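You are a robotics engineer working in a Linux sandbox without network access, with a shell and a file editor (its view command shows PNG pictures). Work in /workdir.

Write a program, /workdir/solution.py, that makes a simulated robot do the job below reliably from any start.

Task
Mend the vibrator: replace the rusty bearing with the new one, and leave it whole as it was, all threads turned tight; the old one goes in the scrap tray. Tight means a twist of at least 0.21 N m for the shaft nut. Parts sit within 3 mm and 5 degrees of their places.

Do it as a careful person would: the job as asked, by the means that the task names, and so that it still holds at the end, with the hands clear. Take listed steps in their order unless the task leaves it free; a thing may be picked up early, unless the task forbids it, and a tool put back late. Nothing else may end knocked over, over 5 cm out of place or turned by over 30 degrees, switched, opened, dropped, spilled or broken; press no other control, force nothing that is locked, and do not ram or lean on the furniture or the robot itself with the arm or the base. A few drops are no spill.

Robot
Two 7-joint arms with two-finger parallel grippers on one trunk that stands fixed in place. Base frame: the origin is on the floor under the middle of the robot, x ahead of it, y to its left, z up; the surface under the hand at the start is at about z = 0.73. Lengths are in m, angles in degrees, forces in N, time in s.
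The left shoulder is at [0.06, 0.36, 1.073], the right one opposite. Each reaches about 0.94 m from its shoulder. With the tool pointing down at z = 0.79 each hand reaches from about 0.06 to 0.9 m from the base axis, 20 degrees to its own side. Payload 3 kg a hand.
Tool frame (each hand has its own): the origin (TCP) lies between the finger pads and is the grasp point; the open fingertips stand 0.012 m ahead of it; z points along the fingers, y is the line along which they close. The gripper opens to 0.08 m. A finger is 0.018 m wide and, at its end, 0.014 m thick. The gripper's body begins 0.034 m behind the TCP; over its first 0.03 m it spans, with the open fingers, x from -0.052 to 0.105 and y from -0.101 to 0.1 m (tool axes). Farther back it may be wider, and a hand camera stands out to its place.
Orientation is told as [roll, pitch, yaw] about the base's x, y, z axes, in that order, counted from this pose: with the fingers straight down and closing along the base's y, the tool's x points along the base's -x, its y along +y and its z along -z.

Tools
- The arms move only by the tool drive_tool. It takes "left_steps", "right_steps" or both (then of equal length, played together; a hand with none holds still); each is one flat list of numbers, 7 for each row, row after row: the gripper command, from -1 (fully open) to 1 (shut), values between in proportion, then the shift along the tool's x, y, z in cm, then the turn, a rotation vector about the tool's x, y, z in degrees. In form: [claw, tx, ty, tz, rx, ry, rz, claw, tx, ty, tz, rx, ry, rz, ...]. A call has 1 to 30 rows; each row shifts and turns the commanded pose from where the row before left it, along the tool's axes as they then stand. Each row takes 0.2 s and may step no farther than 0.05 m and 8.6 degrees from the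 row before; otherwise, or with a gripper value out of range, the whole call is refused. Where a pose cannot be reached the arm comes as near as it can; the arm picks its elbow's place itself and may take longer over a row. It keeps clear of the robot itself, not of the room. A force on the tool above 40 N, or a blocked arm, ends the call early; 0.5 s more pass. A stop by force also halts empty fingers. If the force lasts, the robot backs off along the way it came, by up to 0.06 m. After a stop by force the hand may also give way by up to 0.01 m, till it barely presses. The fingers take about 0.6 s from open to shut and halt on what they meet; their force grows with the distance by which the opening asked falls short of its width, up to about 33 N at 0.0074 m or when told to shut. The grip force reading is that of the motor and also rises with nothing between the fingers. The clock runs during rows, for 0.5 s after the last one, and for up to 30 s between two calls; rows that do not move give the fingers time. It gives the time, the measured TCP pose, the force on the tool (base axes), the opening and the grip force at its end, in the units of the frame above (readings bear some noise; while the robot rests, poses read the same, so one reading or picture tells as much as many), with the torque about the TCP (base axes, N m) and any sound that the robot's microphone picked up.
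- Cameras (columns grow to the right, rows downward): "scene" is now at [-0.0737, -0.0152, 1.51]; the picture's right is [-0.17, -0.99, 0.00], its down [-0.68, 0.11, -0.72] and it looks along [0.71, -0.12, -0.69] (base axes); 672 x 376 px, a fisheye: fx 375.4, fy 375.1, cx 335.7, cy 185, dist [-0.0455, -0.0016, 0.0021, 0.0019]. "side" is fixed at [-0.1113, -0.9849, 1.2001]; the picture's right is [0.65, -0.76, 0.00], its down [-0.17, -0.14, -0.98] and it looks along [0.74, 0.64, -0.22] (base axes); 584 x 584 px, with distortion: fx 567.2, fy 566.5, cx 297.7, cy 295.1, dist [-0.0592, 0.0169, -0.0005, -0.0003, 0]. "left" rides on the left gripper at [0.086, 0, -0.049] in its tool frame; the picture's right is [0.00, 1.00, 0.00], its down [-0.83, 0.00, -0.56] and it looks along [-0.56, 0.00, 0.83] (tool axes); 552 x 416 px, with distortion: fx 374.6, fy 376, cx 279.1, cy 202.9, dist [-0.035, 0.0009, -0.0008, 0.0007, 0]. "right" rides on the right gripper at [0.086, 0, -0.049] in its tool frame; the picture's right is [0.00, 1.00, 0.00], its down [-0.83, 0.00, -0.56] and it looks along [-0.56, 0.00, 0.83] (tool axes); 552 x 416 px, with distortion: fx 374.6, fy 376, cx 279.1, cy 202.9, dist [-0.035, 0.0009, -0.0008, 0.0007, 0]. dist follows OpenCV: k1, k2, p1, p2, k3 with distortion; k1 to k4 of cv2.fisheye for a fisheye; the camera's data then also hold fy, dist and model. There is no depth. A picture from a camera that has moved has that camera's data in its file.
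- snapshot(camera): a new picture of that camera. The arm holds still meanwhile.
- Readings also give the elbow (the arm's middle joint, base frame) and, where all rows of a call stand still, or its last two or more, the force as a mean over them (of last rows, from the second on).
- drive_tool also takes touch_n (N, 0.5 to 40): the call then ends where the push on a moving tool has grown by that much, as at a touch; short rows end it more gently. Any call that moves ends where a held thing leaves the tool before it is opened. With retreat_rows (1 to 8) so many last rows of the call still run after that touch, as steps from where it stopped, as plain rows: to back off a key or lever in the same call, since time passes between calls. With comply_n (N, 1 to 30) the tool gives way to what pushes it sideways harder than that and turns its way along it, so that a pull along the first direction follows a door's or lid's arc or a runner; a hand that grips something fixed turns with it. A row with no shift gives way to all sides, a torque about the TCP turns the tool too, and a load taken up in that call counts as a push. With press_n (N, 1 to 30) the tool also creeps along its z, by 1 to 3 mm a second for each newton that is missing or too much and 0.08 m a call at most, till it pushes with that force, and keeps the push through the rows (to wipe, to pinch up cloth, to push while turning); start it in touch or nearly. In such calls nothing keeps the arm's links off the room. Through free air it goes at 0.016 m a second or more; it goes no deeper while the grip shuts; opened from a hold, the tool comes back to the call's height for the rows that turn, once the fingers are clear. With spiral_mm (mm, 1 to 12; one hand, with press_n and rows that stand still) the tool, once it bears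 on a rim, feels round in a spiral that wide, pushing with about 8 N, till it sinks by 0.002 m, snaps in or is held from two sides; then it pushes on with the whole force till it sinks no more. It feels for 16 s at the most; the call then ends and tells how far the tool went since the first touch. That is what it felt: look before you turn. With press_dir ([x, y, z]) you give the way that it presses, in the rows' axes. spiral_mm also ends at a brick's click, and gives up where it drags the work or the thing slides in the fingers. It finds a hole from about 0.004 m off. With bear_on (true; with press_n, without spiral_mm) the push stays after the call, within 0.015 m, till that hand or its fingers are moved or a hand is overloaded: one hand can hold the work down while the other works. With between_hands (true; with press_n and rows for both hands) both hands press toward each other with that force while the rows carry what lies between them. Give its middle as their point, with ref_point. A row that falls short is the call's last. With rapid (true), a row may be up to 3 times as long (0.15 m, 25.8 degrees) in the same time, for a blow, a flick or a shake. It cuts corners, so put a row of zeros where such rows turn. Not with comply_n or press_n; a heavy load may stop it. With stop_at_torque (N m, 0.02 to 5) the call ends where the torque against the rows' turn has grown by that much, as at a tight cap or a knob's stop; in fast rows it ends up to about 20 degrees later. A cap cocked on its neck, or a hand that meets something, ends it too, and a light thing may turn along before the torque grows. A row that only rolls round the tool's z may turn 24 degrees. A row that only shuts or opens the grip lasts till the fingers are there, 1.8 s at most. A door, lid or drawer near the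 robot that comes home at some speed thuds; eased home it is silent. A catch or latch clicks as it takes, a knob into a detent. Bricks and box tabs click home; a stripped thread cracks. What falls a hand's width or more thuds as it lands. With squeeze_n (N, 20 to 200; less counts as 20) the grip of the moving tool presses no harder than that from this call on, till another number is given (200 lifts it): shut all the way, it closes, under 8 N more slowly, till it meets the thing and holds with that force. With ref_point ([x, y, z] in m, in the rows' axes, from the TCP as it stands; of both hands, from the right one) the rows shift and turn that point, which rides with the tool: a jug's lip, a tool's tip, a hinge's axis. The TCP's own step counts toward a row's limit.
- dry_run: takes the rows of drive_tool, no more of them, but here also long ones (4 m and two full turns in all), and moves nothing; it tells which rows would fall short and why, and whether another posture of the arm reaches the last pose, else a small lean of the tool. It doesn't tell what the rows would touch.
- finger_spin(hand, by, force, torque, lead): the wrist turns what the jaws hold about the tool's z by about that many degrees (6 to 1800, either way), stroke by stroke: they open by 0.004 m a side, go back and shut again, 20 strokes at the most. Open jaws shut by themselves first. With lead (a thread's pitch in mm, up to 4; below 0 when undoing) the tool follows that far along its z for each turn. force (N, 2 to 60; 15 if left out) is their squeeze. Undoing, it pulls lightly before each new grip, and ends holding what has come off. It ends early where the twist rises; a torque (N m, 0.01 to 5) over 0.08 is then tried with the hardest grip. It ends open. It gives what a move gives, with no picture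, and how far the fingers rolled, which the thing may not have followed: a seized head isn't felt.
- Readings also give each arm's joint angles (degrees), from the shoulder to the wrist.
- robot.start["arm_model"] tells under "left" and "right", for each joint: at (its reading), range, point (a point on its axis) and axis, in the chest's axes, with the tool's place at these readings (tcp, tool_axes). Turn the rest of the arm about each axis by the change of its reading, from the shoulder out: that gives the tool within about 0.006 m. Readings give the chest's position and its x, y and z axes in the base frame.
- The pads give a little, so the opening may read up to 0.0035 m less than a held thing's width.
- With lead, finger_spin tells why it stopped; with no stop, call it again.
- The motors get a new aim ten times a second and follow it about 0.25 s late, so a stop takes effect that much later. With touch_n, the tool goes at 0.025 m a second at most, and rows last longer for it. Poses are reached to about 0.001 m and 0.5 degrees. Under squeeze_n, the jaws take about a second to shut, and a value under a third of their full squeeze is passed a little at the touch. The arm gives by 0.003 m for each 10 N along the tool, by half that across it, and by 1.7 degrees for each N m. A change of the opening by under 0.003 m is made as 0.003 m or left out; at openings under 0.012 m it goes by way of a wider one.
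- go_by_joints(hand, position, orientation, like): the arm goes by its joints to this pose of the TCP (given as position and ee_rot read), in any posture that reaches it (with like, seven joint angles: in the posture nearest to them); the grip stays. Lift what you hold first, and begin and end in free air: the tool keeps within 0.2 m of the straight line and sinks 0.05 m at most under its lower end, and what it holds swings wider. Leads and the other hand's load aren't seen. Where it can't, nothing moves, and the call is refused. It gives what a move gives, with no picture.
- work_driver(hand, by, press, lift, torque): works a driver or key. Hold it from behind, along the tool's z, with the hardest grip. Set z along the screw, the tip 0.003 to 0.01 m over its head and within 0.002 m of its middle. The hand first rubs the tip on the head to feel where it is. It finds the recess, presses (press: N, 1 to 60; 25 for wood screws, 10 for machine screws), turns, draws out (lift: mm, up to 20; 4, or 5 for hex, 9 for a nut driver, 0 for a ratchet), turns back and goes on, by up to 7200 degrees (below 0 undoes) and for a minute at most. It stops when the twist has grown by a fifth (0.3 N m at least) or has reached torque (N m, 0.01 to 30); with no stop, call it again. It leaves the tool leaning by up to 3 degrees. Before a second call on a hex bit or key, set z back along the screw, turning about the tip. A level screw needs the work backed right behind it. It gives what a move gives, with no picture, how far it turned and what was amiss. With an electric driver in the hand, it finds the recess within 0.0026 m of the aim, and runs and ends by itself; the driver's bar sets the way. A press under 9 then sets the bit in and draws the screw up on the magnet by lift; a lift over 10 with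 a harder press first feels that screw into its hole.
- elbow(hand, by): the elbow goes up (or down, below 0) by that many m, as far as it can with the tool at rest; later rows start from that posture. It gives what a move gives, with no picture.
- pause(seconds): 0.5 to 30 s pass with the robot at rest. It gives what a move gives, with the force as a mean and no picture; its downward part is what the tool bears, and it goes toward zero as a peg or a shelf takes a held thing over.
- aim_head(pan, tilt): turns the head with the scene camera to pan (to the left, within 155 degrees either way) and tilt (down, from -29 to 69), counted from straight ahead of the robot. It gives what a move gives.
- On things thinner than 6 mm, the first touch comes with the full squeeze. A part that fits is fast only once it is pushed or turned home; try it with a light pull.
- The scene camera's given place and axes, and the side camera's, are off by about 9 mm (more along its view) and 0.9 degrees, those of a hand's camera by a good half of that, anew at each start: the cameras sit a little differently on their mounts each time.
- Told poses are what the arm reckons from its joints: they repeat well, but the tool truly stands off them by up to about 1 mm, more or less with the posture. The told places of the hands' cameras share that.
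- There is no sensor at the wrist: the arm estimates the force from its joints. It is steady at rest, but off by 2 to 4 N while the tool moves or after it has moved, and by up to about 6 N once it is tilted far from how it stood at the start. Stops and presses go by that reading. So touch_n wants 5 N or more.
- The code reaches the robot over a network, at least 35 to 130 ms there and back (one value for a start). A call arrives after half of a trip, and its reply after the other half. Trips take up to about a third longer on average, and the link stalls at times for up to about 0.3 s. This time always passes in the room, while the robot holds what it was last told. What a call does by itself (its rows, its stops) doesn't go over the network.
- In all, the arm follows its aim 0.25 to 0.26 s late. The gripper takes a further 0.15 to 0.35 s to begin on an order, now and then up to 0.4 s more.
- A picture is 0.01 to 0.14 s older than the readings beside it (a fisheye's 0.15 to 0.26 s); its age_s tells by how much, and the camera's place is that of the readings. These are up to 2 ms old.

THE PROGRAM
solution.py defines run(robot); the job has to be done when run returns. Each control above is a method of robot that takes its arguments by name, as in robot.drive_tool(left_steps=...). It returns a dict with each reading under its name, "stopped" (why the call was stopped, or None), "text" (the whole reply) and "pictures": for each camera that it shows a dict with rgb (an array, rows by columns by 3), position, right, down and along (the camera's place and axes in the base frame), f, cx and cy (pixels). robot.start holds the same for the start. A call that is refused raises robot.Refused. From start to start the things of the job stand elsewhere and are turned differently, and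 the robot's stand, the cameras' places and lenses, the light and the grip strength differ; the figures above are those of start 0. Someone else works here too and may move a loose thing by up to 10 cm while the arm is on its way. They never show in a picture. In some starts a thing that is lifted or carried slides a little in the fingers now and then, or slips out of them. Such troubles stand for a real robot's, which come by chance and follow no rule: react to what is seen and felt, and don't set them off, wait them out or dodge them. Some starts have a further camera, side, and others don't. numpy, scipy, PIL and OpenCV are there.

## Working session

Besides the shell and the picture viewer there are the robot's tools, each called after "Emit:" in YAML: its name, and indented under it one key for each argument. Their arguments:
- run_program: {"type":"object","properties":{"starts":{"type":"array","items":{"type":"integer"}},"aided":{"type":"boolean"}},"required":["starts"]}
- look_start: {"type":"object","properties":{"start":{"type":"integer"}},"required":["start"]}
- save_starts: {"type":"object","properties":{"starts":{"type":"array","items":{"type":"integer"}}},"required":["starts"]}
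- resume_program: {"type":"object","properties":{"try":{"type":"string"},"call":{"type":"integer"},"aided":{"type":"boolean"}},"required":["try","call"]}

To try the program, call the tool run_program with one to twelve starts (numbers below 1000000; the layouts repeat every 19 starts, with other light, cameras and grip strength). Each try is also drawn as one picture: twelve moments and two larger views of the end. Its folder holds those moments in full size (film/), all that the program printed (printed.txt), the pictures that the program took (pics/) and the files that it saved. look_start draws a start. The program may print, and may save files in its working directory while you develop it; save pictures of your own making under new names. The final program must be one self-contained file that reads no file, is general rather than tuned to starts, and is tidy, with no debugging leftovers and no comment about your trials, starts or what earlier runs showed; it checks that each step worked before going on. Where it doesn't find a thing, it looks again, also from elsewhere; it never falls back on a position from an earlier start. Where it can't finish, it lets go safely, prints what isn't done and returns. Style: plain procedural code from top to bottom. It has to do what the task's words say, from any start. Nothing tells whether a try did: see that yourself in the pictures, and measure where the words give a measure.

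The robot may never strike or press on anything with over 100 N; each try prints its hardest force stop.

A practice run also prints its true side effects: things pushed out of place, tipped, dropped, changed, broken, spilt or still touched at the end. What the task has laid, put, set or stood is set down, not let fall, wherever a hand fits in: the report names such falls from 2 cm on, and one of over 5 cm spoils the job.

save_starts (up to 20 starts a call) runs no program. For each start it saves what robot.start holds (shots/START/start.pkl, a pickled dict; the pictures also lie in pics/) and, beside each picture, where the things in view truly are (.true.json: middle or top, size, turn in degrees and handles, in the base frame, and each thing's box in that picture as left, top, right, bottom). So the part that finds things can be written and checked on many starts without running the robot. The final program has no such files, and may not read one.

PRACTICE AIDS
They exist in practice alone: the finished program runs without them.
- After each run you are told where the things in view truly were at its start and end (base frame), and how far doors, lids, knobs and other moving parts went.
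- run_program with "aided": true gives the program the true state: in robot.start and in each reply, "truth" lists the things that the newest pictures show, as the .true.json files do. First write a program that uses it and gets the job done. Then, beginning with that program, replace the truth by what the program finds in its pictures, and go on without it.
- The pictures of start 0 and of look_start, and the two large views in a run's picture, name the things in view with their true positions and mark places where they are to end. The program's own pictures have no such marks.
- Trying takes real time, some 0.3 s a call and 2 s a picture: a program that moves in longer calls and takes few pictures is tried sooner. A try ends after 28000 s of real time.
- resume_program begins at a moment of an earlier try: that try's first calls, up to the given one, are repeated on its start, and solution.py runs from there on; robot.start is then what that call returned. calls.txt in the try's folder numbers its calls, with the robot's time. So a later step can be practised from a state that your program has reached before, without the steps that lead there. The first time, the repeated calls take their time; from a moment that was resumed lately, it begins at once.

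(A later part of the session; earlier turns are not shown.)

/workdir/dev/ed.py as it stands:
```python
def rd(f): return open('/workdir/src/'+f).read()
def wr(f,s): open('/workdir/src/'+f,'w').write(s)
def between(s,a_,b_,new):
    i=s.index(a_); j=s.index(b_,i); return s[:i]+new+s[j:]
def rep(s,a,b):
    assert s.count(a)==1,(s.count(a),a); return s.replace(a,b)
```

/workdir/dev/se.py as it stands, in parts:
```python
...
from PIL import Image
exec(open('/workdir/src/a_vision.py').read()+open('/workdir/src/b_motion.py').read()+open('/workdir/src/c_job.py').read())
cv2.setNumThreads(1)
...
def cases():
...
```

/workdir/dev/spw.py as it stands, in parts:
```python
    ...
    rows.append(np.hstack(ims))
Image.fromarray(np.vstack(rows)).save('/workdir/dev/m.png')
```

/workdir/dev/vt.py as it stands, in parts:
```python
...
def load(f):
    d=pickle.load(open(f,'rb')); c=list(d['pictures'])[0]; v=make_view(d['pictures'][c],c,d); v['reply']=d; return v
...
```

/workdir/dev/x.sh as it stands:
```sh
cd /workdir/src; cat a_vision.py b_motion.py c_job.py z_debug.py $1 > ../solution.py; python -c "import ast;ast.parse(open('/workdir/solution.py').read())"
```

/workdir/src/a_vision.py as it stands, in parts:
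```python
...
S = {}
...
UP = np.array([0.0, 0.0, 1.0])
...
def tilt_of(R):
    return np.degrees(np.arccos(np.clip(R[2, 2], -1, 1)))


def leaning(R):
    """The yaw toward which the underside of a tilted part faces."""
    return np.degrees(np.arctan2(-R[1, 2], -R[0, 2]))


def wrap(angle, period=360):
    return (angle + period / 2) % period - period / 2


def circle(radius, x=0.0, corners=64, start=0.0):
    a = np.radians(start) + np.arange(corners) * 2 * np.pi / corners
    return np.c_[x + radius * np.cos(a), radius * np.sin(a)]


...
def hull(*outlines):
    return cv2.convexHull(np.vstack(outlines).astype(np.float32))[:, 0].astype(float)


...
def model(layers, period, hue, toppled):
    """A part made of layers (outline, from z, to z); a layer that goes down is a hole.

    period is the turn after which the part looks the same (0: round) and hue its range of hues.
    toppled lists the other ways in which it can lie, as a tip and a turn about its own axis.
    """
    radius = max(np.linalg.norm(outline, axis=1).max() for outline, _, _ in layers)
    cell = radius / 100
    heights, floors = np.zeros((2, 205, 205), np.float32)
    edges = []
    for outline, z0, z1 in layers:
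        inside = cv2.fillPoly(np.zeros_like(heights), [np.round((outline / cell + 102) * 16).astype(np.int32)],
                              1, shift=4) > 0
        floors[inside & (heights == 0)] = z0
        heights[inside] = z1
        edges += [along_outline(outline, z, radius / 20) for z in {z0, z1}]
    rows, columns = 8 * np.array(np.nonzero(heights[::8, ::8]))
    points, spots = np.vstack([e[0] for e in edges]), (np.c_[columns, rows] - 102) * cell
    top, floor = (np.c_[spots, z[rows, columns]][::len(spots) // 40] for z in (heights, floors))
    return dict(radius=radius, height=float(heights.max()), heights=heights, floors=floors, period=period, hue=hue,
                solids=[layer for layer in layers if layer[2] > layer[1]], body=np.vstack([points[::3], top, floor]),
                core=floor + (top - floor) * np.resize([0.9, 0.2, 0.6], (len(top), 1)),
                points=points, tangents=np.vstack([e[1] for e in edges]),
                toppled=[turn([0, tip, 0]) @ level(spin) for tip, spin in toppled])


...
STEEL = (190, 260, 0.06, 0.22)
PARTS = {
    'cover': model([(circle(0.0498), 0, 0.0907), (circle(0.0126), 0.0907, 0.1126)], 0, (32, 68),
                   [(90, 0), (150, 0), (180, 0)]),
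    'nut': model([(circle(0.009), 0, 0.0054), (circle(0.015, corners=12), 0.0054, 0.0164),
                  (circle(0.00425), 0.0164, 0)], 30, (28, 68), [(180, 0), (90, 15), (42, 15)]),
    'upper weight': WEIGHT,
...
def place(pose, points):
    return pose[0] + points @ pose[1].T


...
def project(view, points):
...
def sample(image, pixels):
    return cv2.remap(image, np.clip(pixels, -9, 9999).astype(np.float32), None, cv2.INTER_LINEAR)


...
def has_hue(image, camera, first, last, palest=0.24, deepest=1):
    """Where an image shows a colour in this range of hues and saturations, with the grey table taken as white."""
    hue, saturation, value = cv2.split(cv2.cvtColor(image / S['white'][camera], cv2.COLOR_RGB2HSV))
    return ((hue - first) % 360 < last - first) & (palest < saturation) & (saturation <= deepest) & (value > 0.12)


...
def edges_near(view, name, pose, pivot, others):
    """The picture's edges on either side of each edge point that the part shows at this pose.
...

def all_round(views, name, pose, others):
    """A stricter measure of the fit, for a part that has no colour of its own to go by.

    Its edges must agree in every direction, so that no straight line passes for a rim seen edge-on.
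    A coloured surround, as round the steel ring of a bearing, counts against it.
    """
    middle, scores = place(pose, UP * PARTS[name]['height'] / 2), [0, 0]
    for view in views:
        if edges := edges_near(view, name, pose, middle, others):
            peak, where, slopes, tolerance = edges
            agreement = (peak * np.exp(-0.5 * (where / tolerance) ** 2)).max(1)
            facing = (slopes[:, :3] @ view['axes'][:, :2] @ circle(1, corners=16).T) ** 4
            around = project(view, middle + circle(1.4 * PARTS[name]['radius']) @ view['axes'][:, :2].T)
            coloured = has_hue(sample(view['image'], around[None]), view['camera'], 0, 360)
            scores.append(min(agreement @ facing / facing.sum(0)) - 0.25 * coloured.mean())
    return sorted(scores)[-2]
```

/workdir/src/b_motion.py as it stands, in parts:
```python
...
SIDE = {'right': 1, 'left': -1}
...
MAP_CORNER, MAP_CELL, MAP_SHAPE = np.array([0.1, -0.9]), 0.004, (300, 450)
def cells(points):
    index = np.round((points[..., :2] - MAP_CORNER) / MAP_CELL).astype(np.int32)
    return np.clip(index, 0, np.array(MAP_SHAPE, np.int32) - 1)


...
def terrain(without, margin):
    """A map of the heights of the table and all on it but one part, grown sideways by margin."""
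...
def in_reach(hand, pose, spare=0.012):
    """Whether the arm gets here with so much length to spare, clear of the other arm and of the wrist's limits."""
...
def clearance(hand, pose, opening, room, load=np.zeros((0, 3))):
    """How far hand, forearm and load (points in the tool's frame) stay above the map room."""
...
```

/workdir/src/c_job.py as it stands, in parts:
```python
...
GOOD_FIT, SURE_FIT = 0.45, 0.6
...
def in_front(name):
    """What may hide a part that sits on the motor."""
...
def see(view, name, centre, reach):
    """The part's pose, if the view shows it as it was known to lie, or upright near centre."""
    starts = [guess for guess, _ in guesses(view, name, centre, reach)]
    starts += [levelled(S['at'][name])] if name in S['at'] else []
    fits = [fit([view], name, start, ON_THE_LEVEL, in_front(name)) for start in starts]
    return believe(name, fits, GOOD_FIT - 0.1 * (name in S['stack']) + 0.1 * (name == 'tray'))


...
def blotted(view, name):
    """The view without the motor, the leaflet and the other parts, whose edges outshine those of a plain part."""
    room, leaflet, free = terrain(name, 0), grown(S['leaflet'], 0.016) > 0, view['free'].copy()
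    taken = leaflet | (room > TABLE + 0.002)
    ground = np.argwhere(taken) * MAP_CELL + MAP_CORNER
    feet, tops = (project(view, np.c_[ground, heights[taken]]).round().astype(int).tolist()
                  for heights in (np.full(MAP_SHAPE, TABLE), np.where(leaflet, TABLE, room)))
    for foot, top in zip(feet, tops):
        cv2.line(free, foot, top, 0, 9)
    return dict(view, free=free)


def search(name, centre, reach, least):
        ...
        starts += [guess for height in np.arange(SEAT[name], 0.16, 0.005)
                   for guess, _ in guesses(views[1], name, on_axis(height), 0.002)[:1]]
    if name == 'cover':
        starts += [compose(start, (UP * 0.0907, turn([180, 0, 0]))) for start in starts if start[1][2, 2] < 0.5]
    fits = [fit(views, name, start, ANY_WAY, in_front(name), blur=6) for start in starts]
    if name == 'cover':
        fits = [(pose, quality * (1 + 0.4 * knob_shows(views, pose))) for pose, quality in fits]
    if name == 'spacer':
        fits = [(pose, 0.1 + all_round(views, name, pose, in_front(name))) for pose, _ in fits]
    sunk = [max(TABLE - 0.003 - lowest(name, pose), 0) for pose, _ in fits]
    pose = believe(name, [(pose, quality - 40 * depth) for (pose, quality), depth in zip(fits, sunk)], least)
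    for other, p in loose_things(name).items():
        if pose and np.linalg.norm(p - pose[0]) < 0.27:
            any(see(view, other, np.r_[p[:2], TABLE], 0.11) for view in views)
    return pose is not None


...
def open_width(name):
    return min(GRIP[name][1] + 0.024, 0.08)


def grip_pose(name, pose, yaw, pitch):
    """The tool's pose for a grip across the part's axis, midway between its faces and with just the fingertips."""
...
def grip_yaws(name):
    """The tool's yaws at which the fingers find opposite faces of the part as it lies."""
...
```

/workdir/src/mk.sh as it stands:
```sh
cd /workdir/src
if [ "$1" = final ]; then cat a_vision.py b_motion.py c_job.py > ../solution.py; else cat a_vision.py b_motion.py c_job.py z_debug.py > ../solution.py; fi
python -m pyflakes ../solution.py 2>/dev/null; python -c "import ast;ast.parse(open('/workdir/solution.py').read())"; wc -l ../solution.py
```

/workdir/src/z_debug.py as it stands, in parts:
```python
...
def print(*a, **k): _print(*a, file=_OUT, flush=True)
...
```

```bash
cd /workdir && python - <<'E'
exec(open('/workdir/dev/ed.py').read())
s=rd('a_vision.py')
s=s[:s.index('def all_round')]+'''def steel_fit(views, name, pose, others):
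    """How well a part of bare steel, whose edges are faint, shows at this pose in the second best view.

    Its edges must agree in every direction, so that no straight line passes for a rim seen edge-on. Its tint
    counts for it, and a coloured surround, as round the steel ring of a bearing, against it.
    """
    part, scores = PARTS[name], [0, 0]
    middle = place(pose, UP * part['height'] / 2)
    for view in views:
        if edges := edges_near(view, name, pose, middle, others):
            peak, where, slopes, tolerance = edges
            agreement = (peak * np.exp(-0.5 * (where / tolerance) ** 2)).max(1)
            facing = (slopes[:, :3] @ view['axes'][:, :2] @ circle(1, corners=16).T) ** 4
            inside, around = (sample(view['image'], project(view, points)[None]) for points in (
                place(pose, part['core']), middle + circle(1.4 * part['radius']) @ view['axes'][:, :2].T))
            scores.append(min(agreement @ facing / facing.sum(0)) + 0.3 * has_hue(inside, view['camera'], *STEEL).mean()
                          - 0.55 * has_hue(around, view['camera'], 0, 360).mean())
    return sorted(scores)[-2]
'''
s=rep(s,"and hue its range of hues.","and hue its range of colours.")
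wr('a_vision.py',s)
s=rd('c_job.py')
s=rep(s,"        fits = [(pose, 0.1 + all_round(views, name, pose, in_front(name))) for pose, _ in fits]\n",
"        fits, least = [(pose, steel_fit(views, name, pose, in_front(name))) for pose, _ in fits], SURE_FIT\n")
s=rep(s,"GOOD_FIT - 0.1 * (name in S['stack']) + 0.1","GOOD_FIT - 0.1 * (name in S['stack'] + ['spacer']) + 0.1")
s=rep(s,"whose edges outshine those of a plain part","whose edges outshine those of a small part")
wr('c_job.py',s)
E
sed -n '/^def all_grips/,/^def holds/p' src/c_job.py
cat > dev/gr.py <<'E'
import sys; ARG=sys.argv[1:]; sys.argv=['x']; __name__='m'
exec(open('/workdir/dev/se.py').read())
np.set_printoptions(precision=3,suppress=True,linewidth=200)
for run in ARG:
    d='/workdir/runs/'+run; S.clear(); S.update(pickle.load(open(d+'/state.pkl','rb'))); S['now']={'chest position':[0,0,1.073]}
    name='spacer'; p,R=S['at'][name]; print(run,p,tilt_of(R),leaning(R),S['axis'],S['motor yaws'],S['stack'])
    room=terrain(name,0); G=[]
    for hand in SIDE:
        for pitch in (0,20,-20,-25,-35,35,47,55,62):
            for yaw in grip_yaws(name):
                g=grip_pose(name,(p,R),yaw,pitch)
                G.append((round(clearance(hand,g,open_width(name),room),4),round(clearance(hand,g,open_width(name),terrain(name,0.004)),4),in_reach(hand,g),hand,pitch,round(wrap(yaw))))
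    for g in sorted(G,reverse=True)[:6]: print('   ',g)
    for g in sorted([g for g in G if g[2]],reverse=True)[:6]: print('  R',g)
    c=cells(p); L=S['leaflet']>0
    if L.any(): print('leaflet gap',np.linalg.norm(np.argwhere(L)-c,axis=1).min()*MAP_CELL, hull(np.argwhere(L)*MAP_CELL+MAP_CORNER).round(3).tolist())
E
python dev/gr.py 051_start307 051_start309; grep -h -A12 '"leaflet"' start0/pics/000_scene.true.json shots/*/pics/*scene.true.json 2>/dev/null | tr -d ' \n' | cut -c1-500
```

```text
def all_grips(name, hands):
    """Grips (hand, yaw, pitch); first those that set the part upright, come along its axis and suit the wrist."""
    p, R = S['at'][name]

    def rank(grip):
        hand, yaw, pitch = grip
        pose = grip_pose(name, (p, R), yaw, pitch)
        left = tilt_of(righted(hand, name, compose(inverse(pose), (p, R)), pose[1])) if tilt_of(R) > 35 else 0
        handy = heading(hand, p) + 160 * SIDE[hand] if pitch > 0 else mid_yaw(hand, p)
        return left // 8, round(lean(R.T @ pose[1]) / 15), hands.index(hand), abs(pitch), abs(wrap(yaw - handy))

    return sorted(((hand, yaw, pitch) for hand in hands for yaw in grip_yaws(name) for pitch in PITCHES), key=rank)


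def choose_grip(name, choices):
    """The first of the choices that is in reach and has room, also between the hand's body and the part."""
    body = place(S['at'][name], PARTS[name]['body'])
    for margin in (0.03, 0.012, 0.004):
        room = terrain(name, margin)
        for hand, yaw, pitch in choices:
            goal = grip_pose(name, S['at'][name], yaw, pitch)
            if (in_reach(hand, goal) and clearance(hand, goal, open_width(name), room) > -0.003
                    and place(inverse(goal), body)[:, 2].min() > -0.032):
                return hand, yaw, pitch
    return None


def holds(hand, width):
051_start307 [ 0.619 -0.008  0.738] 8.537736462515939e-07 -180.0 [ 0.68  -0.051  0.873] [np.float64(179.869664128663)] ['new bearing']
    (np.float64(-0.0468), np.float64(-0.0468), np.True_, 'right', 62, 146)
    (np.float64(-0.0468), np.float64(-0.0468), np.True_, 'right', 62, 141)
    (np.float64(-0.0468), np.float64(-0.0468), np.False_, 'left', 62, 146)
    (np.float64(-0.0468), np.float64(-0.0468), np.False_, 'left', 62, 141)
    (np.float64(-0.0468), np.float64(-0.0509), np.True_, 'right', 62, 151)
    (np.float64(-0.0468), np.float64(-0.0509), np.True_, 'right', 62, 136)
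  R (np.float64(-0.0468), np.float64(-0.0468), np.True_, 'right', 62, 146)
  R (np.float64(-0.0468), np.float64(-0.0468), np.True_, 'right', 62, 141)
  R (np.float64(-0.0468), np.float64(-0.0509), np.True_, 'right', 62, 151)
  R (np.float64(-0.0468), np.float64(-0.0509), np.True_, 'right', 62, 136)
  R (np.float64(-0.0468), np.float64(-0.0589), np.True_, 'right', 62, 131)
  R (np.float64(-0.0468), np.float64(-0.063), np.True_, 'right', -25, -49)
leaflet gap 0.31133261955664077 [[1.296, -0.34], [1.292, -0.336], [1.284, -0.332], [1.112, -0.292], [1.008, -0.268], [0.972, -0.26], [0.936, -0.252], [0.88, -0.24], [0.856, -0.236], [0.832, -0.236], [0.828, -0.248], [0.82, -0.292], [0.788, -0.476], [0.78, -0.524], [0.772, -0.572], [0.768, -0.604], [0.768, -0.644], [0.78, -0.656], [0.792, -0.664], [0.812, -0.676], [0.832, -0.688], [0.888, -0.72], [0.924, -0.74], [0.932, -0.744], [0.944, -0.748], [1.296, -0.748]]
051_start309 [ 0.774 -0.478  0.743] 89.59574129475175 -112.50706432788215 [ 0.68  -0.2    0.872] [np.float64(-179.9533990587994)] ['new bearing']
    (np.float64(-0.2581), np.float64(-0.2581), np.False_, 'right', 62, -113)
    (np.float64(-0.2581), np.float64(-0.2581), False, 'left', 62, -113)
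    (np.float64(-0.2592), np.float64(-0.2592), np.False_, 'right', 55, -113)
    (np.float64(-0.2592), np.float64(-0.2592), False, 'left', 55, -113)
    (np.float64(-0.2603), np.float64(-0.2603), False, 'right', 47, 67)
    (np.float64(-0.2603), np.float64(-0.2603), np.False_, 'right', 47, -113)
  R (np.float64(-0.2609), np.float64(-0.2609), np.True_, 'right', 0, 67)
  R (np.float64(-0.2614), np.float64(-0.2614), np.True_, 'right', 35, 67)
  R (np.float64(-0.2614), np.float64(-0.2614), np.True_, 'right', -35, 67)
  R (np.float64(-0.2618), np.float64(-0.2618), np.True_, 'right', 20, 67)
  R (np.float64(-0.2618), np.float64(-0.2618), np.True_, 'right', -20, 67)
  R (np.float64(-0.2618), np.float64(-0.2618), np.True_, 'right', -25, 67)
leaflet gap 0.0322490309931942 [[1.296, -0.536], [1.288, -0.532], [1.276, -0.528], [1.228, -0.516], [1.052, -0.472], [0.856, -0.424], [0.836, -0.42], [0.816, -0.416], [0.8, -0.416], [0.796, -0.42], [0.796, -0.436], [0.804, -0.476], [0.828, -0.592], [0.844, -0.668], [0.864, -0.76], [0.868, -0.776], [0.876, -0.808], [0.884, -0.824], [0.888, -0.828], [0.9, -0.836], [1.02, -0.896], [1.296, -0.896]]
{"time_s":0.0,"things":[{"name":"newbearing","centre":[0.549,0.228,0.74],"size":[0.08,0.042,0.02],"yaw":84.0,"tilt":0,"foot_top_z":[0.73,0.75],"box":[296,231,322,248]},{"name":"weightcover","centre":[0.68,0.1,0.867],"size":[0.102,0.102,0.113],"yaw":-90.0,"tilt":0,"foot_top_z":[0.81,0.923],"box":[346,157,384,207]},{"name":"scraptray","top":[0.94,0.226,0.734],"size":[0.148,0.108],"yaw":-87.0},{"name":"leaflet","centre":[0.879,-0.207,0.863],"size":[0.42,0.193,0.265],"yaw":-74.0,"tilt":0,"foot_top_z
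```

View /workdir/start0/pics/000_side.png

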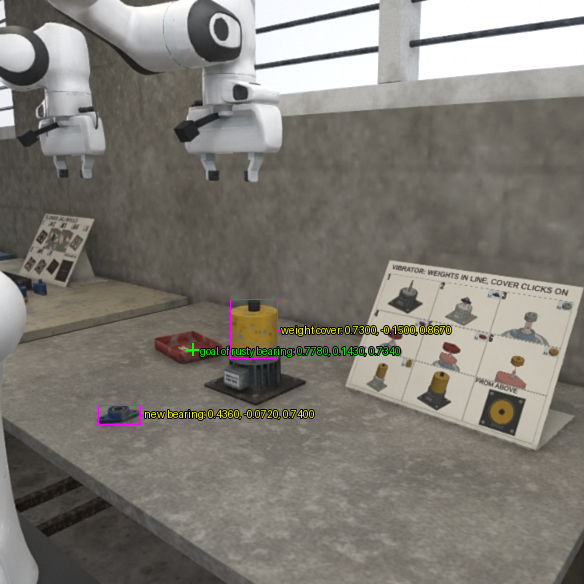

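```bash
cd /workdir && sh src/mk.sh final && awk 'length>120{print FILENAME": "FNR}' solution.py; sh dev/x.sh /workdir/dev/drop3.py
```

```text
1654 ../solution.py
```

Emit:
run_program:
  starts: [310,311,312,313,314,315]
  aided: true

```text
start 310: the program ran to its end; ended at 1057 s after 481 calls; force stops 0; side effects: none; picture: runs/052_start310/film.png
truly, at the start (base frame, m): new bearing middle [0.553, 0.088, 0.74], turned -109.0 degrees; weight cover middle [0.68, -0.1, 0.867], turned -90.0 degrees; scrap tray top [0.917, 0.103, 0.734], turned -51.0 degrees
truly, at the end (base frame, m): new bearing middle [0.68, -0.1, 0.827], turned -90.0 degrees; weight cover middle [0.68, -0.1, 0.867], turned -89.0 degrees; rusty bearing middle [0.905, 0.13, 0.744], turned -87.0 degrees; scrap tray top [0.917, 0.103, 0.734], turned -51.0 degrees

start 311: the program ran to its end; ended at 1062 s after 500 calls; force stops 0; side effects: none; picture: runs/052_start311/film.png
truly, at the start (base frame, m): new bearing middle [0.594, -0.046, 0.74], turned 163.0 degrees; weight cover middle [0.78, -0.1, 0.867], turned -90.0 degrees; scrap tray top [0.726, 0.136, 0.734], turned -43.0 degrees; scrap tray middle [0.726, 0.136, 0.745], turned -43.0 degrees
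truly, at the end (base frame, m): new bearing middle [0.78, -0.1, 0.827], turned 90.0 degrees; weight cover middle [0.78, -0.1, 0.867], turned -89.0 degrees; rusty bearing middle [0.727, 0.128, 0.744], turned -104.0 degrees; scrap tray top [0.726, 0.136, 0.734], turned -43.0 degrees

start 312: the program ran to its end; ended at 717 s after 363 calls; force stops 0; side effects: none; picture: runs/052_start312/film.png
truly, at the start (base frame, m): new bearing middle [0.528, 0.04, 0.74], turned 17.0 degrees; weight cover middle [0.68, -0.1, 0.867], turned -90.0 degrees; scrap tray top [0.842, 0.034, 0.734], turned -70.0 degrees
truly, at the end (base frame, m): new bearing middle [0.68, -0.1, 0.827], turned 90.0 degrees; weight cover middle [0.68, -0.1, 0.867], turned -90.0 degrees; rusty bearing middle [0.836, 0.038, 0.744], turned -100.0 degrees; scrap tray top [0.842, 0.034, 0.734], turned -70.0 degrees

start 313: the program ran to its end; ended at 802 s after 400 calls; force stops 0; side effects: none; picture: runs/052_start313/film.png
truly, at the start (base frame, m): new bearing middle [0.472, 0.048, 0.74], turned 107.0 degrees; weight cover middle [0.68, -0.05, 0.867], turned -90.0 degrees; scrap tray top [0.75, 0.217, 0.734], turned -65.0 degrees; scrap tray middle [0.75, 0.217, 0.745], turned -65.0 degrees
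truly, at the end (base frame, m): new bearing middle [0.68, -0.05, 0.827], turned 90.0 degrees; weight cover middle [0.68, -0.05, 0.867], turned -89.0 degrees; rusty bearing middle [0.747, 0.236, 0.744], turned -22.0 degrees; scrap tray top [0.75, 0.217, 0.734], turned -65.0 degrees

start 314: the program ran to its end; ended at 293 s after 124 calls; force stops 2, the hardest at 40 N; side effects: none; picture: runs/052_start314/film.png
truly, at the start (base frame, m): new bearing middle [0.689, 0.102, 0.74], turned 103.0 degrees; weight cover middle [0.68, -0.05, 0.867], turned -90.0 degrees; scrap tray top [0.835, 0.18, 0.734], turned -73.0 degrees
truly, at the end (base frame, m): new bearing middle [0.689, 0.102, 0.74], turned 103.0 degrees; weight cover middle [0.688, -0.055, 0.87], turned -77.0 degrees; scrap tray top [0.835, 0.18, 0.734], turned -73.0 degrees

start 315: the program ran to its end; ended at 914 s after 430 calls; force stops 0; side effects: none; picture: runs/052_start315/film.png
truly, at the start (base frame, m): new bearing middle [0.611, 0.043, 0.74], turned 107.0 degrees; weight cover middle [0.68, -0.15, 0.867], turned -90.0 degrees; scrap tray top [0.822, 0.12, 0.734], turned -110.0 degrees
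truly, at the end (base frame, m): new bearing middle [0.68, -0.149, 0.827], turned 90.0 degrees; weight cover middle [0.68, -0.15, 0.867], turned -89.0 degrees; rusty bearing middle [0.815, 0.117, 0.744], turned -84.0 degrees; scrap tray top [0.822, 0.12, 0.734], turned -110.0 degrees
```

```bash
cd /workdir; for s in 310 311 312 313 315; do echo "=== $s"; grep -E "DROP|Giving|Traceback|Error|mended|== drag|TIGHT|HOME|WEIGHT|Trouble" runs/052_start$s/trace.txt | grep -v induced | cut -c1-110 | tr '\n' ';'; echo; done; echo; cut -c1-230 runs/052_start314/trace.txt | sed -n '20,110p'
```

```text
=== 310
DROP spacer r=0.056 h=0.132 [ 0.634 -0.067  0.862];DROP spacer r=0.291 h=0.018 [ 0.403 -0.013  0.748];HOME new bearing [ 0.8 -0.3 -0.2];DROP spacer r=0.132 h=0.018 [ 0.574 -0.022  0.748];DROP spacer r=0.054 h=0.134 [ 0.637 -0.068  0.864];HOME spacer [ 1.  -0.   0.1];HOME lower weight [ 0.5 -0.3 -0.5];HOME upper weight [ 0.3 -0.1 -0.3];WEIGHT [3.  3.3] [-87.0, -87.0];TIGHT 0.0272 0.72 43.7;HOME nut [ 0.  -0.3  0.2];WEIGHT [-0.9 -0.9] [-91.0, -91.0];HOME cover [ 0.1 -0.2 -0.1];The vibrator is mended.;
=== 311
DROP spacer r=0.095 h=0.088 [ 0.69  -0.129  0.818];DROP spacer r=0.202 h=0.018 [ 0.584 -0.149  0.748];HOME new bearing [-0.4 -0.4 -0.5];DROP spacer r=0.094 h=0.075 [ 0.704 -0.044  0.805];DROP spacer r=0.105 h=0.070 [ 0.679 -0.07   0.8  ];== drag_clear ['spacer'];HOME spacer [ 0.2 -0.5 -0.2];HOME lower weight [ 0.1 -0.3 -0.8];HOME upper weight [-0.   0.2 -0.7];WEIGHT [3.1 3.4] [-86.0, -87.0];TIGHT 0.0279 0.47 46.0;HOME nut [-0.1  0.2  0.1];WEIGHT [-2.8 -2.6] [-92.0, -93.0];HOME cover [ 0.3 -0.  -0.3];The vibrator is mended.;
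=== 312
HOME new bearing [0.4 0.8 0.1];HOME spacer [0.  0.2 0.1];HOME lower weight [ 0.3  0.2 -0.3];HOME upper weight [ 0.3 -0.3 -0.1];WEIGHT [3.1 3.7] [-86.0, -87.0];TIGHT 0.0278 0.52 48.2;HOME nut [ 0.5 -0.1  0. ];WEIGHT [-4.1 -3.5] [-93.0, -94.0];HOME cover [0.2 0.  0.2];The vibrator is mended.;
=== 313
DROP spacer r=0.114 h=0.078 [ 0.571 -0.084  0.808];DROP spacer r=0.309 h=0.018 [0.376 0.009 0.748];HOME new bearing [ 0.4  0.  -0.1];DROP spacer r=0.199 h=0.018 [0.498 0.033 0.748];HOME spacer [ 0.3 -0.2 -0. ];HOME lower weight [ 0.3 -0.5 -0.3];HOME upper weight [ 0.2 -0.1 -0.2];WEIGHT [4.1 3.8] [-86.0, -86.0];TIGHT 0.0277 0.29 40.9;HOME nut [ 1.5 -0.8  0.1];WEIGHT [-0.  -0.3] [-90.0, -90.0];HOME cover [-0.  -0.3 -0.2];The vibrator is mended.;
=== 315
DROP spacer r=0.056 h=0.132 [ 0.635 -0.117  0.862];DROP spacer r=0.229 h=0.029 [ 0.468 -0.063  0.759];HOME new bearing [ 0.4  0.8 -0.1];DROP spacer r=0.190 h=0.030 [ 0.68 -0.34  0.76];DROP spacer r=0.076 h=0.158 [ 0.68  -0.226  0.888];HOME spacer [-0.1 -0.4 -0. ];HOME lower weight [-0.4 -0.2 -0.4];HOME upper weight [ 0.2 -0.6  0.2];WEIGHT [3.  3.4] [-87.0, -87.0];TIGHT 0.0276 0.35 42.0;HOME nut [ 0.6  0.  -0.1];WEIGHT [-3.1 -2.6] [-93.0, -93.0];HOME cover [-0.3  0.4 -0.2];The vibrator is mended.;

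#17 [28] look<use<survey<run PIC right
      mount right 0.03 [ 4.5  0.5 -0.8] [-0.31 -0.12  0.01]
#18 [34] follow<follow<travel<spot_part r n=23  p [0.6484, -0.0671, 1.0574] e [-0.2, -0.1, 26.4] F [1.3, 1.0, 2.6] Mz 0.01 o 0.08 g 0.0 
#19 [34] look<spot_part<survey<run PIC right
        T scrap tray [0.835, 0.18, 0.745] -73.0 0
      find cover [679.2, -49.9, 810.0] yaw -0.1 tilt 0.0 q 0.88 [0.24, 0.24, 0.16] 
#20 [34] look<glance<glance<persist PIC scene
== take_off ['cover']
#21 [37] follow<follow<travel<lift_off r n=8  p [0.6783, -0.0496, 0.9428] e [0.2, 0.1, -0.1] F [1.4, -0.2, 1.9] Mz 0.14 o 0.0499 g 0.1 
#22 [38] follow<follow<move<settle r n=2  p [0.6782, -0.0496, 0.9431] e [0.2, 0.1, -0.1] F [1.4, -0.2, 2.0] Mz 0.13 o 0.0499 g 0.1 
#23 [39] follow<follow<move<settle r n=2  p [0.6793, -0.0508, 0.9419] e [0.2, 0.1, -0.1] F [0.9, -0.1, 2.9] Mz 0.19 o 0.0499 g 0.2 
#24 [40] follow<follow<move<settle r n=2  p [0.6794, -0.05, 0.942] e [0.2, 0.1, -0.1] F [0.8, -0.1, 3.1] Mz 0.16 o 0.0499 g 0.0 
#25 [42] follow<follow<move<feel r n=8 {'touch_n': 8} p [0.6789, -0.0496, 0.9172] e [0.2, 0.1, -0.1] F [2.6, 0.3, -0.3] Mz 0.22 o 0.0499 g 0.1 
#26 [42] look<lift_off<take_off<persist PIC right
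      find cover [679.3, -49.6, 810.2] yaw 0.6 tilt 0.0 q 0.76 [] 
#27 [44] jaws<close_on<lift_off<take_off r n=2  p [0.679, -0.0496, 0.9173] e [0.2, 0.1, -0.1] F [2.6, 0.2, -0.2] Mz 0.33 o 0.025 g 39.6 
#28 [47] follow<follow<move<lift_off r n=10 {'touch_n': 40} p [0.6791, -0.0499, 0.9332] e [0.2, 0.1, -0.1] F [3.1, 0.8, -0.9] Mz 0.1 o 0.025 g 38.9  heard: pop
#29 [50] follow<follow<move<feel r n=16 {'touch_n': 12} p [0.6791, -0.0497, 1.0052] e [0.2, 0.0, -0.1] F [3.4, 1.1, 1.9] Mz 0.05 o 0.0 g 29.9 stopped in row 15 (right hand): the held thing left the tool;  is now the measured one
Trouble with the cover: stopped in row 15 (right hand): the held thing left the tool.
== make_safe []
#30 [52] jaws<let_go<make_safe<persist r n=2  p [0.6791, -0.0498, 1.0049] e [0.2, 0.1, -0.1] F [3.7, 1.4, 1.7] Mz 0.09 o 0.0493 g 0.2 
== locate ['cover']
== search ['cover', 0.06, 0.6]
#31 [53] follow<follow<travel<search r n=6  p [0.6332, -0.0347, 1.0156] e [0.2, 0.0, -18.3] F [2.4, 1.1, 1.6] Mz 0.05 o 0.0493 g 0.1 
#32 [53] look<search<<genexpr><locate PIC right
        T weight cover [0.652, -0.05, 0.869] -88.0 11
#33 [56] follow<follow<travel<search r n=9  p [0.6364, -0.0714, 1.0156] e [-0.1, 0.0, 26.5] F [2.1, -0.7, 2.6] Mz 0.07 o 0.0493 g 0.1 
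#34 [56] look<search<<genexpr><locate PIC right
#35 [58] follow<follow<travel<search r n=9  p [0.6646, -0.0962, 1.0156] e [0.0, 0.1, 71.7] F [2.2, 2.2, 2.3] Mz 0.16 o 0.0493 g 0.0 
#36 [58] look<search<<genexpr><locate PIC right
      find cover [633.4, -15.5, 968.4] yaw -65.3 tilt 153.5 q 0.25 | [644.3, -49.3, 978.8] yaw -47.2 tilt 178.9 q 0.25 [np.float32(0.25), np.float32(0.25), np.float32(0.23), np.float32(0.2)] NONE
== search ['cover', 0.06, 0.6]
#37 [70] follow<follow<travel<search r n=15  p [0.6333, -0.0342, 0.9761] e [-0.1, -0.1, -18.6] F [2.6, 1.2, 0.4] Mz 0.09 o 0.0493 g 0.1 
#38 [70] look<search<<genexpr><locate PIC right
#39 [73] follow<follow<travel<search r n=9  p [0.6365, -0.0712, 0.9759] e [0.0, -0.1, 26.5] F [2.4, 0.5, 0.4] Mz 0.03 o 0.0493 g 0.2 
#40 [73] look<search<<genexpr><locate PIC right
#41 [76] follow<follow<travel<search r n=9  p [0.6643, -0.0958, 0.9754] e [0.1, 0.1, 71.5] F [2.4, 0.0, 1.2] Mz 0.0 o 0.0493 g 0.0 
#42 [76] look<search<<genexpr><locate PIC right
      find cover [650.6, -56.5, 819.9] yaw -1.2 tilt 5.5 q 0.34 | [637.5, -51.6, 826.8] yaw -0.0 tilt 1.7 q 0.30 [np.float32(0.3), np.float32(0.29), np.float32(0.27), np.float32(0.25)] NONE
== search ['cover', 0.17, 0.6]
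#43 [86] follow<follow<travel<search r n=20  p [0.6552, -0.0642, 0.937] e [0.2, 0.2, 38.5] F [1.8, 1.2, 4.1] Mz 0.04 o 0.0493 g 0.0 stopped in row 7 (right hand): the force on the tool passed its limit at 40 N (the readings are fr
Trouble with the cover: stopped in row 7 (right hand): the force on the tool passed its limit at 40 N (the readings are from after the stop).
== make_safe []
#44 [89] follow<follow<move<feel r n=14 {'touch_n': 20} p [0.6553, -0.064, 0.9973] e [0.1, 0.2, 38.6] F [1.3, 1.5, 2.1] Mz 0.07 o 0.0493 g 0.0 
== locate ['cover']
== search ['cover', 0.06, 0.6]
#45 [92] follow<follow<travel<search r n=11  p [0.6334, -0.0346, 1.0141] e [0.2, 0.0, -18.4] F [1.9, -0.4, 2.4] Mz 0.03 o 0.0493 g 0.1 
#46 [92] look<search<<genexpr><locate PIC right
#47 [94] follow<follow<travel<search r n=9  p [0.6356, -0.0716, 1.0144] e [-0.2, 0.0, 26.7] F [1.7, 0.2, 1.8] Mz 0.14 o 0.0493 g 0.1 
#48 [94] look<search<<genexpr><locate PIC right
#49 [97] follow<follow<travel<search r n=9  p [0.6647, -0.0955, 1.0147] e [0.0, 0.1, 71.7] F [1.8, -0.6, 0.9] Mz 0.15 o 0.0493 g 0.0 
#50 [97] look<search<<genexpr><locate PIC right
      find cover [643.9, -49.3, 978.5] yaw 51.1 tilt 178.3 q 0.25 | [634.0, -14.2, 966.4] yaw -69.5 tilt 152.7 q 0.24 [np.float32(0.24), np.float32(0.23), np.float32(0.22), np.float32(0.21)] NONE
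== search ['cover', 0.06, 0.6]
#51 [109] follow<follow<travel<search r n=15  p [0.6336, -0.0347, 0.9748] e [-0.2, 0.0, -18.2] F [3.1, -0.1, 2.7] Mz 0.22 o 0.0493 g 0.1 
#52 [109] look<search<<genexpr><locate PIC right
#53 [111] follow<follow<travel<search r n=9  p [0.6363, -0.0715, 0.9749] e [-0.1, -0.1, 26.8] F [0.4, -0.8, 3.2] Mz 0.21 o 0.0493 g 0.0 
#54 [111] look<search<<genexpr><locate PIC right
#55 [114] follow<follow<travel<search r n=9  p [0.6644, -0.0961, 0.975] e [0.0, 0.1, 71.8] F [2.5, 1.4, 1.8] Mz 0.09 o 0.0493 g 0.0 
#56 [114] look<search<<genexpr><locate PIC right
      find cover [650.7, -57.7, 820.4] yaw -3.0 tilt 5.8 q 0.33 | [647.4, -50.3, 817.4] yaw 6.0 tilt 2.0 q 0.31 [np.float32(0.31), np.float32(0.31), np.float32(0.31), np.float32(0.3)] NONE
== search ['cover', 0.17, 0.6]
#57 [126] follow<follow<travel<search r n=18  p [0.6136, 0.0158, 0.9465] e [-0.2, -0.1, -45.0] F [2.3, 0.8, 1.2] Mz 0.04 o 0.0493 g 0.0 
#58 [126] look<search<<genexpr><locate PIC right
        T weight cover [0.657, -0.045, 0.87] -98.0 10
#59 [129] follow<follow<travel<search r n=9  p [0.5864, -0.0506, 0.9465] e [0.2, 0.1, 0.0] F [2.0, 1.0, 0.3] Mz 0.2 o 0.0493 g 0.1 
#60 [129] look<search<<genexpr><locate PIC right
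#61 [131] follow<follow<travel<search r n=9  p [0.6141, -0.1165, 0.9469] e [-0.1, -0.1, 45.2] F [1.5, 0.7, 0.8] Mz -0.1 o 0.0493 g 0.0 
#62 [131] look<search<<genexpr><locate PIC right
      find cover [657.6, -47.0, 832.9] yaw 3.7 tilt 141.5 q 0.33 | [714.4, -43.1, 762.1] yaw -176.3 tilt 38.9 q 0.30 [np.float32(0.3), np.float32(0.3), np.float32(0.24), np.float32(0.22)] NONE
== search ['cover', 0.17, 0.6]
#63 [151] follow<follow<travel<search r n=9  p [0.4766, -0.1748, 0.9467] e [0.2, 0.0, 2.5] F [1.3, 0.3, 2.4] Mz 0.04 o 0.0493 g 0.0 
#64 [151] look<search<<genexpr><locate PIC right
#65 [154] follow<follow<travel<search r n=9  p [0.5066, -0.239, 0.9465] e [-0.1, -0.1, 47.4] F [2.1, 0.7, 1.0] Mz 0.12 o 0.0493 g 0.0 
#66 [154] look<search<<genexpr><locate PIC right
#67 [156] follow<follow<travel<search r n=9  p [0.5741, -0.2634, 0.9469] e [0.1, -0.2, 92.5] F [2.6, 0.8, 1.8] Mz 0.07 o 0.0493 g 0.0 
#68 [156] look<search<<genexpr><locate PIC right
      find cover [657.2, -63.8, 840.8] yaw 144.8 tilt 174.6 q 0.37 | [658.5, -49.0, 835.9] yaw 41.1 tilt 143.6 q 0.37 [np.float32(0.37), np.float32(0.36), np.float64(0.36), np.float32(0.33)] NONE
== search ['cover', 0.17, 0.6]
#69 [168] follow<follow<travel<search r n=21  p [0.5064, 0.1381, 0.9462] e [0.0, -0.3, -47.4] F [2.0, 0.3, 1.9] Mz 0.21 o 0.0493 g 0.1 
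#70 [168] look<search<<genexpr><locate PIC right
#71 [170] follow<follow<travel<search r n=9  p [0.4763, 0.0731, 0.946] e [-0.1, 0.1, -2.5] F [2.6, 0.1, 1.5] Mz 0.07 o 0.0493 g 0.1 
#72 [170] look<search<<genexpr><locate PIC right
#73 [173] follow<follow<travel<search r n=9  p [0.5003, 0.0062, 0.9462] e [-0.2, -0.2, 42.6] F [3.1, 0.7, 2.1] Mz 0.17 o 0.0493 g 0.0 
#74 [173] look<search<<genexpr><locate PIC right
      find cover [662.3, -45.5, 844.2] yaw -59.0 tilt 176.0 q 0.41 | [625.7, -55.3, 834.8] yaw -1.7 tilt 153.2 q 0.38 [np.float32(0.38), np.float32(0.36), np.float32(0.35), np.float32(0.31)] NONE
== search ['cover', 0.17, 0.6]
#75 [183] follow<follow<travel<search r n=15  p [0.6628, -0.0681, 0.9257] e [0.0, 0.5, -22.8] F [-0.2, 0.2, 3.4] Mz 0.16 o 0.0493 g 0.1 stopped in row 12 (right hand): the force on the tool passed its limit at 40 N (the readings a
Trouble with the cover: stopped in row 12 (right hand): the force on the tool passed its limit at 40 N (the readings are from after the stop).
== make_safe []
#76 [187] follow<follow<move<feel r n=14 {'touch_n': 20} p [0.6636, -0.0687, 0.9849] e [-0.1, 0.4, -22.8] F [1.3, -0.1, 1.1] Mz 0.01 o 0.0493 g 0.1 
```

View /workdir/runs/052_start314/film.png

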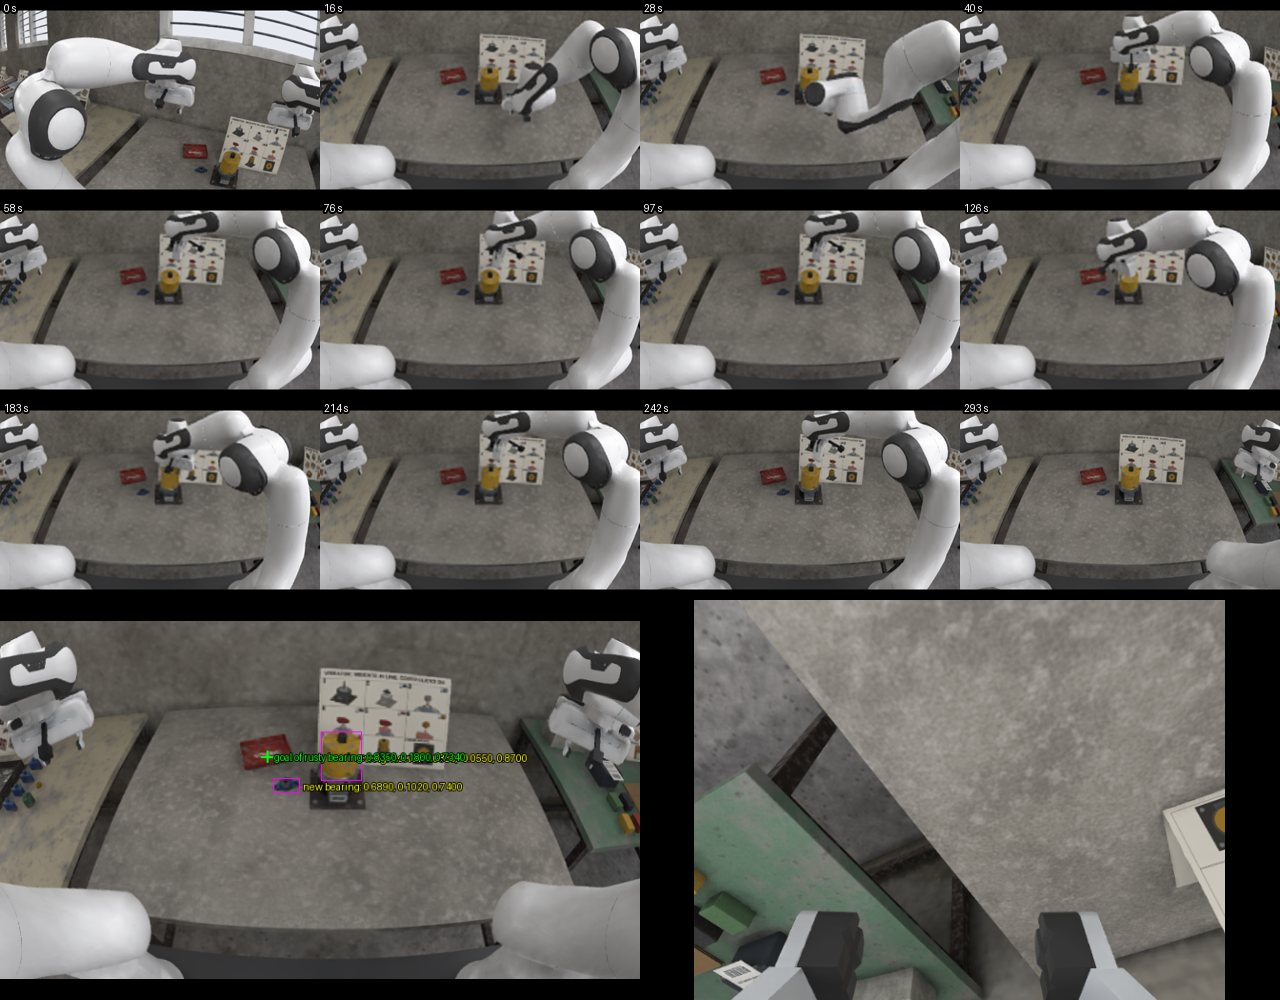

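```bash
cd /workdir && cut -c1-250 runs/052_start314/trace.txt | sed -n '111,400p' | grep -v "^#.*follow\|PIC" ; cat > dev/cv.py <<'E'
import sys; ARG=sys.argv[1:]; sys.argv=['x']; __name__='m'
exec(open('/workdir/dev/se.py').read().replace('0[235]*',ARG[0]))
rows=[]
for d,grp in cases():
    e=grp[-1]
    if str(e['n']) not in ARG[1:]: continue
    rows.append(np.hstack([np.array(Image.open(g['file']).convert('RGB')) for g in grp[-3:]]))
Image.fromarray(np.vstack(rows)).resize((1242,312*len(rows))).save('/workdir/dev/m.png')
E
python dev/cv.py 052_start314 36 42 62
```

```text
== locate ['cover']
== search ['cover', 0.06, 0.6]
        T weight cover [0.688, -0.055, 0.87] -77.0 5
      find cover [683.6, -52.5, 813.8] yaw -0.8 tilt 4.5 q 1.06 | [661.1, -47.9, 969.5] yaw -8.4 tilt 147.8 q 0.35 [np.float32(0.35), np.float32(0.31), np.float32(0.26), np.float32(0.26)] 
      find new bearing [688.8, 102.0, 729.2] yaw 103.3 tilt 0.0 q 0.78 [0.36, 0.32] 
== take_off ['cover']
== restage ['cover']
== pick_up ['cover', 'right', np.float64(69.15930249397125), 0]
      find cover [688.8, -54.0, 812.6] yaw 0.8 tilt 0.0 q 0.35 [0.15, 0.11, 0.1] NONE
Trouble with the cover: the cover is no longer where it was.
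== make_safe []
== locate ['cover']
== search ['cover', 0.06, 0.6]
      find cover [683.6, -52.7, 814.0] yaw -0.2 tilt 4.5 q 1.06 | [678.0, -53.5, 828.2] yaw 2.2 tilt 2.8 q 0.34 [np.float32(0.34), np.float32(0.27), np.float32(0.25), np.float32(0.25)] 
      find new bearing [689.2, 102.1, 729.1] yaw 103.3 tilt 0.0 q 0.75 [0.29] 
== take_off ['cover']
== restage ['cover']
== pick_up ['cover', 'right', np.float64(69.83943758420243), 0]
      find cover [688.8, -54.1, 812.4] yaw 2.8 tilt 0.0 q 0.36 [0.17, 0.15, 0.09] NONE
Trouble with the cover: the cover is no longer where it was.
== make_safe []
== locate ['cover']
== search ['cover', 0.06, 0.6]
      find cover [683.5, -52.4, 813.9] yaw -1.4 tilt 4.5 q 1.14 | [677.6, -53.5, 828.7] yaw 3.0 tilt 3.0 q 0.32 [np.float32(0.32), np.float32(0.27), np.float32(0.26), np.float32(0.25)] 
      find new bearing [689.2, 102.3, 729.3] yaw 103.3 tilt 0.0 q 0.77 [0.36, 0.33] 
== take_off ['cover']
== restage ['cover']
== pick_up ['cover', 'right', np.float64(73.63161534308732), 0]
      find cover [687.7, -53.5, 812.4] yaw 0.9 tilt 0.0 q 0.36 [0.16, 0.14, 0.14] NONE
Trouble with the cover: the cover is no longer where it was.
== make_safe []
== locate ['cover']
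== search ['cover', 0.06, 0.6]
      find cover [683.7, -52.6, 813.6] yaw -1.5 tilt 4.5 q 1.03 | [692.7, -52.8, 984.0] yaw 38.3 tilt 179.3 q 0.42 [np.float32(0.42), np.float32(0.35), np.float32(0.3), np.float32(0.3)] 
      find new bearing [689.0, 102.0, 729.4] yaw 103.2 tilt 0.0 q 0.76 [0.34, 0.3] 
== take_off ['cover']
== restage ['cover']
== pick_up ['cover', 'right', np.float64(73.5220562880938), 0]
      find cover [688.3, -53.6, 812.3] yaw 0.5 tilt 0.0 q 0.36 [0.14, 0.13, 0.11] NONE
Trouble with the cover: the cover is no longer where it was.
== make_safe []
== locate ['cover']
== search ['cover', 0.06, 0.6]
      find cover [683.5, -52.5, 813.9] yaw -0.0 tilt 4.5 q 1.10 | [679.2, -53.3, 825.0] yaw 3.2 tilt 2.9 q 0.43 [np.float32(0.43), np.float32(0.34), np.float32(0.29), np.float32(0.26)] 
      find new bearing [688.9, 102.1, 729.0] yaw 103.1 tilt 0.0 q 0.76 [0.34, 0.33] 
== take_off ['cover']
== restage ['cover']
== pick_up ['cover', 'right', np.float64(69.98099970894278), 0]
      find cover [687.3, -55.2, 814.2] yaw 1.7 tilt 0.0 q 0.36 [0.17, 0.12, 0.1] NONE
Trouble with the cover: the cover is no longer where it was.
Giving up: the cover gives too much trouble. Not done: take off (cover), take off (nut), take off (upper weight), take off (lower weight), take off (spacer), take off (old bearing), scrap (old bearing), put on (new bearing), put on (spacer), put on (
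== make_safe []
#123 [290] park<stand_back<run<_run r n=2  p [0.4224, -0.5623, 1.113] e [0.1, -0.4, -28.8] F [3.1, 0.9, 2.8] Mz 0.0 o 0.0493 g 0.0 
#124 [292] park<stand_back<run<_run go_by_joints {'hand': 'right', 'position': [0.4199, -0.56, 1.1129], 'orientation': [0, 0, -29.054604099077153], 'like': [-29.054604099077153, -25, 0, 138, 0, 67, 0]} 
END 292.5 calls 124 pics 56 cpu 114
```

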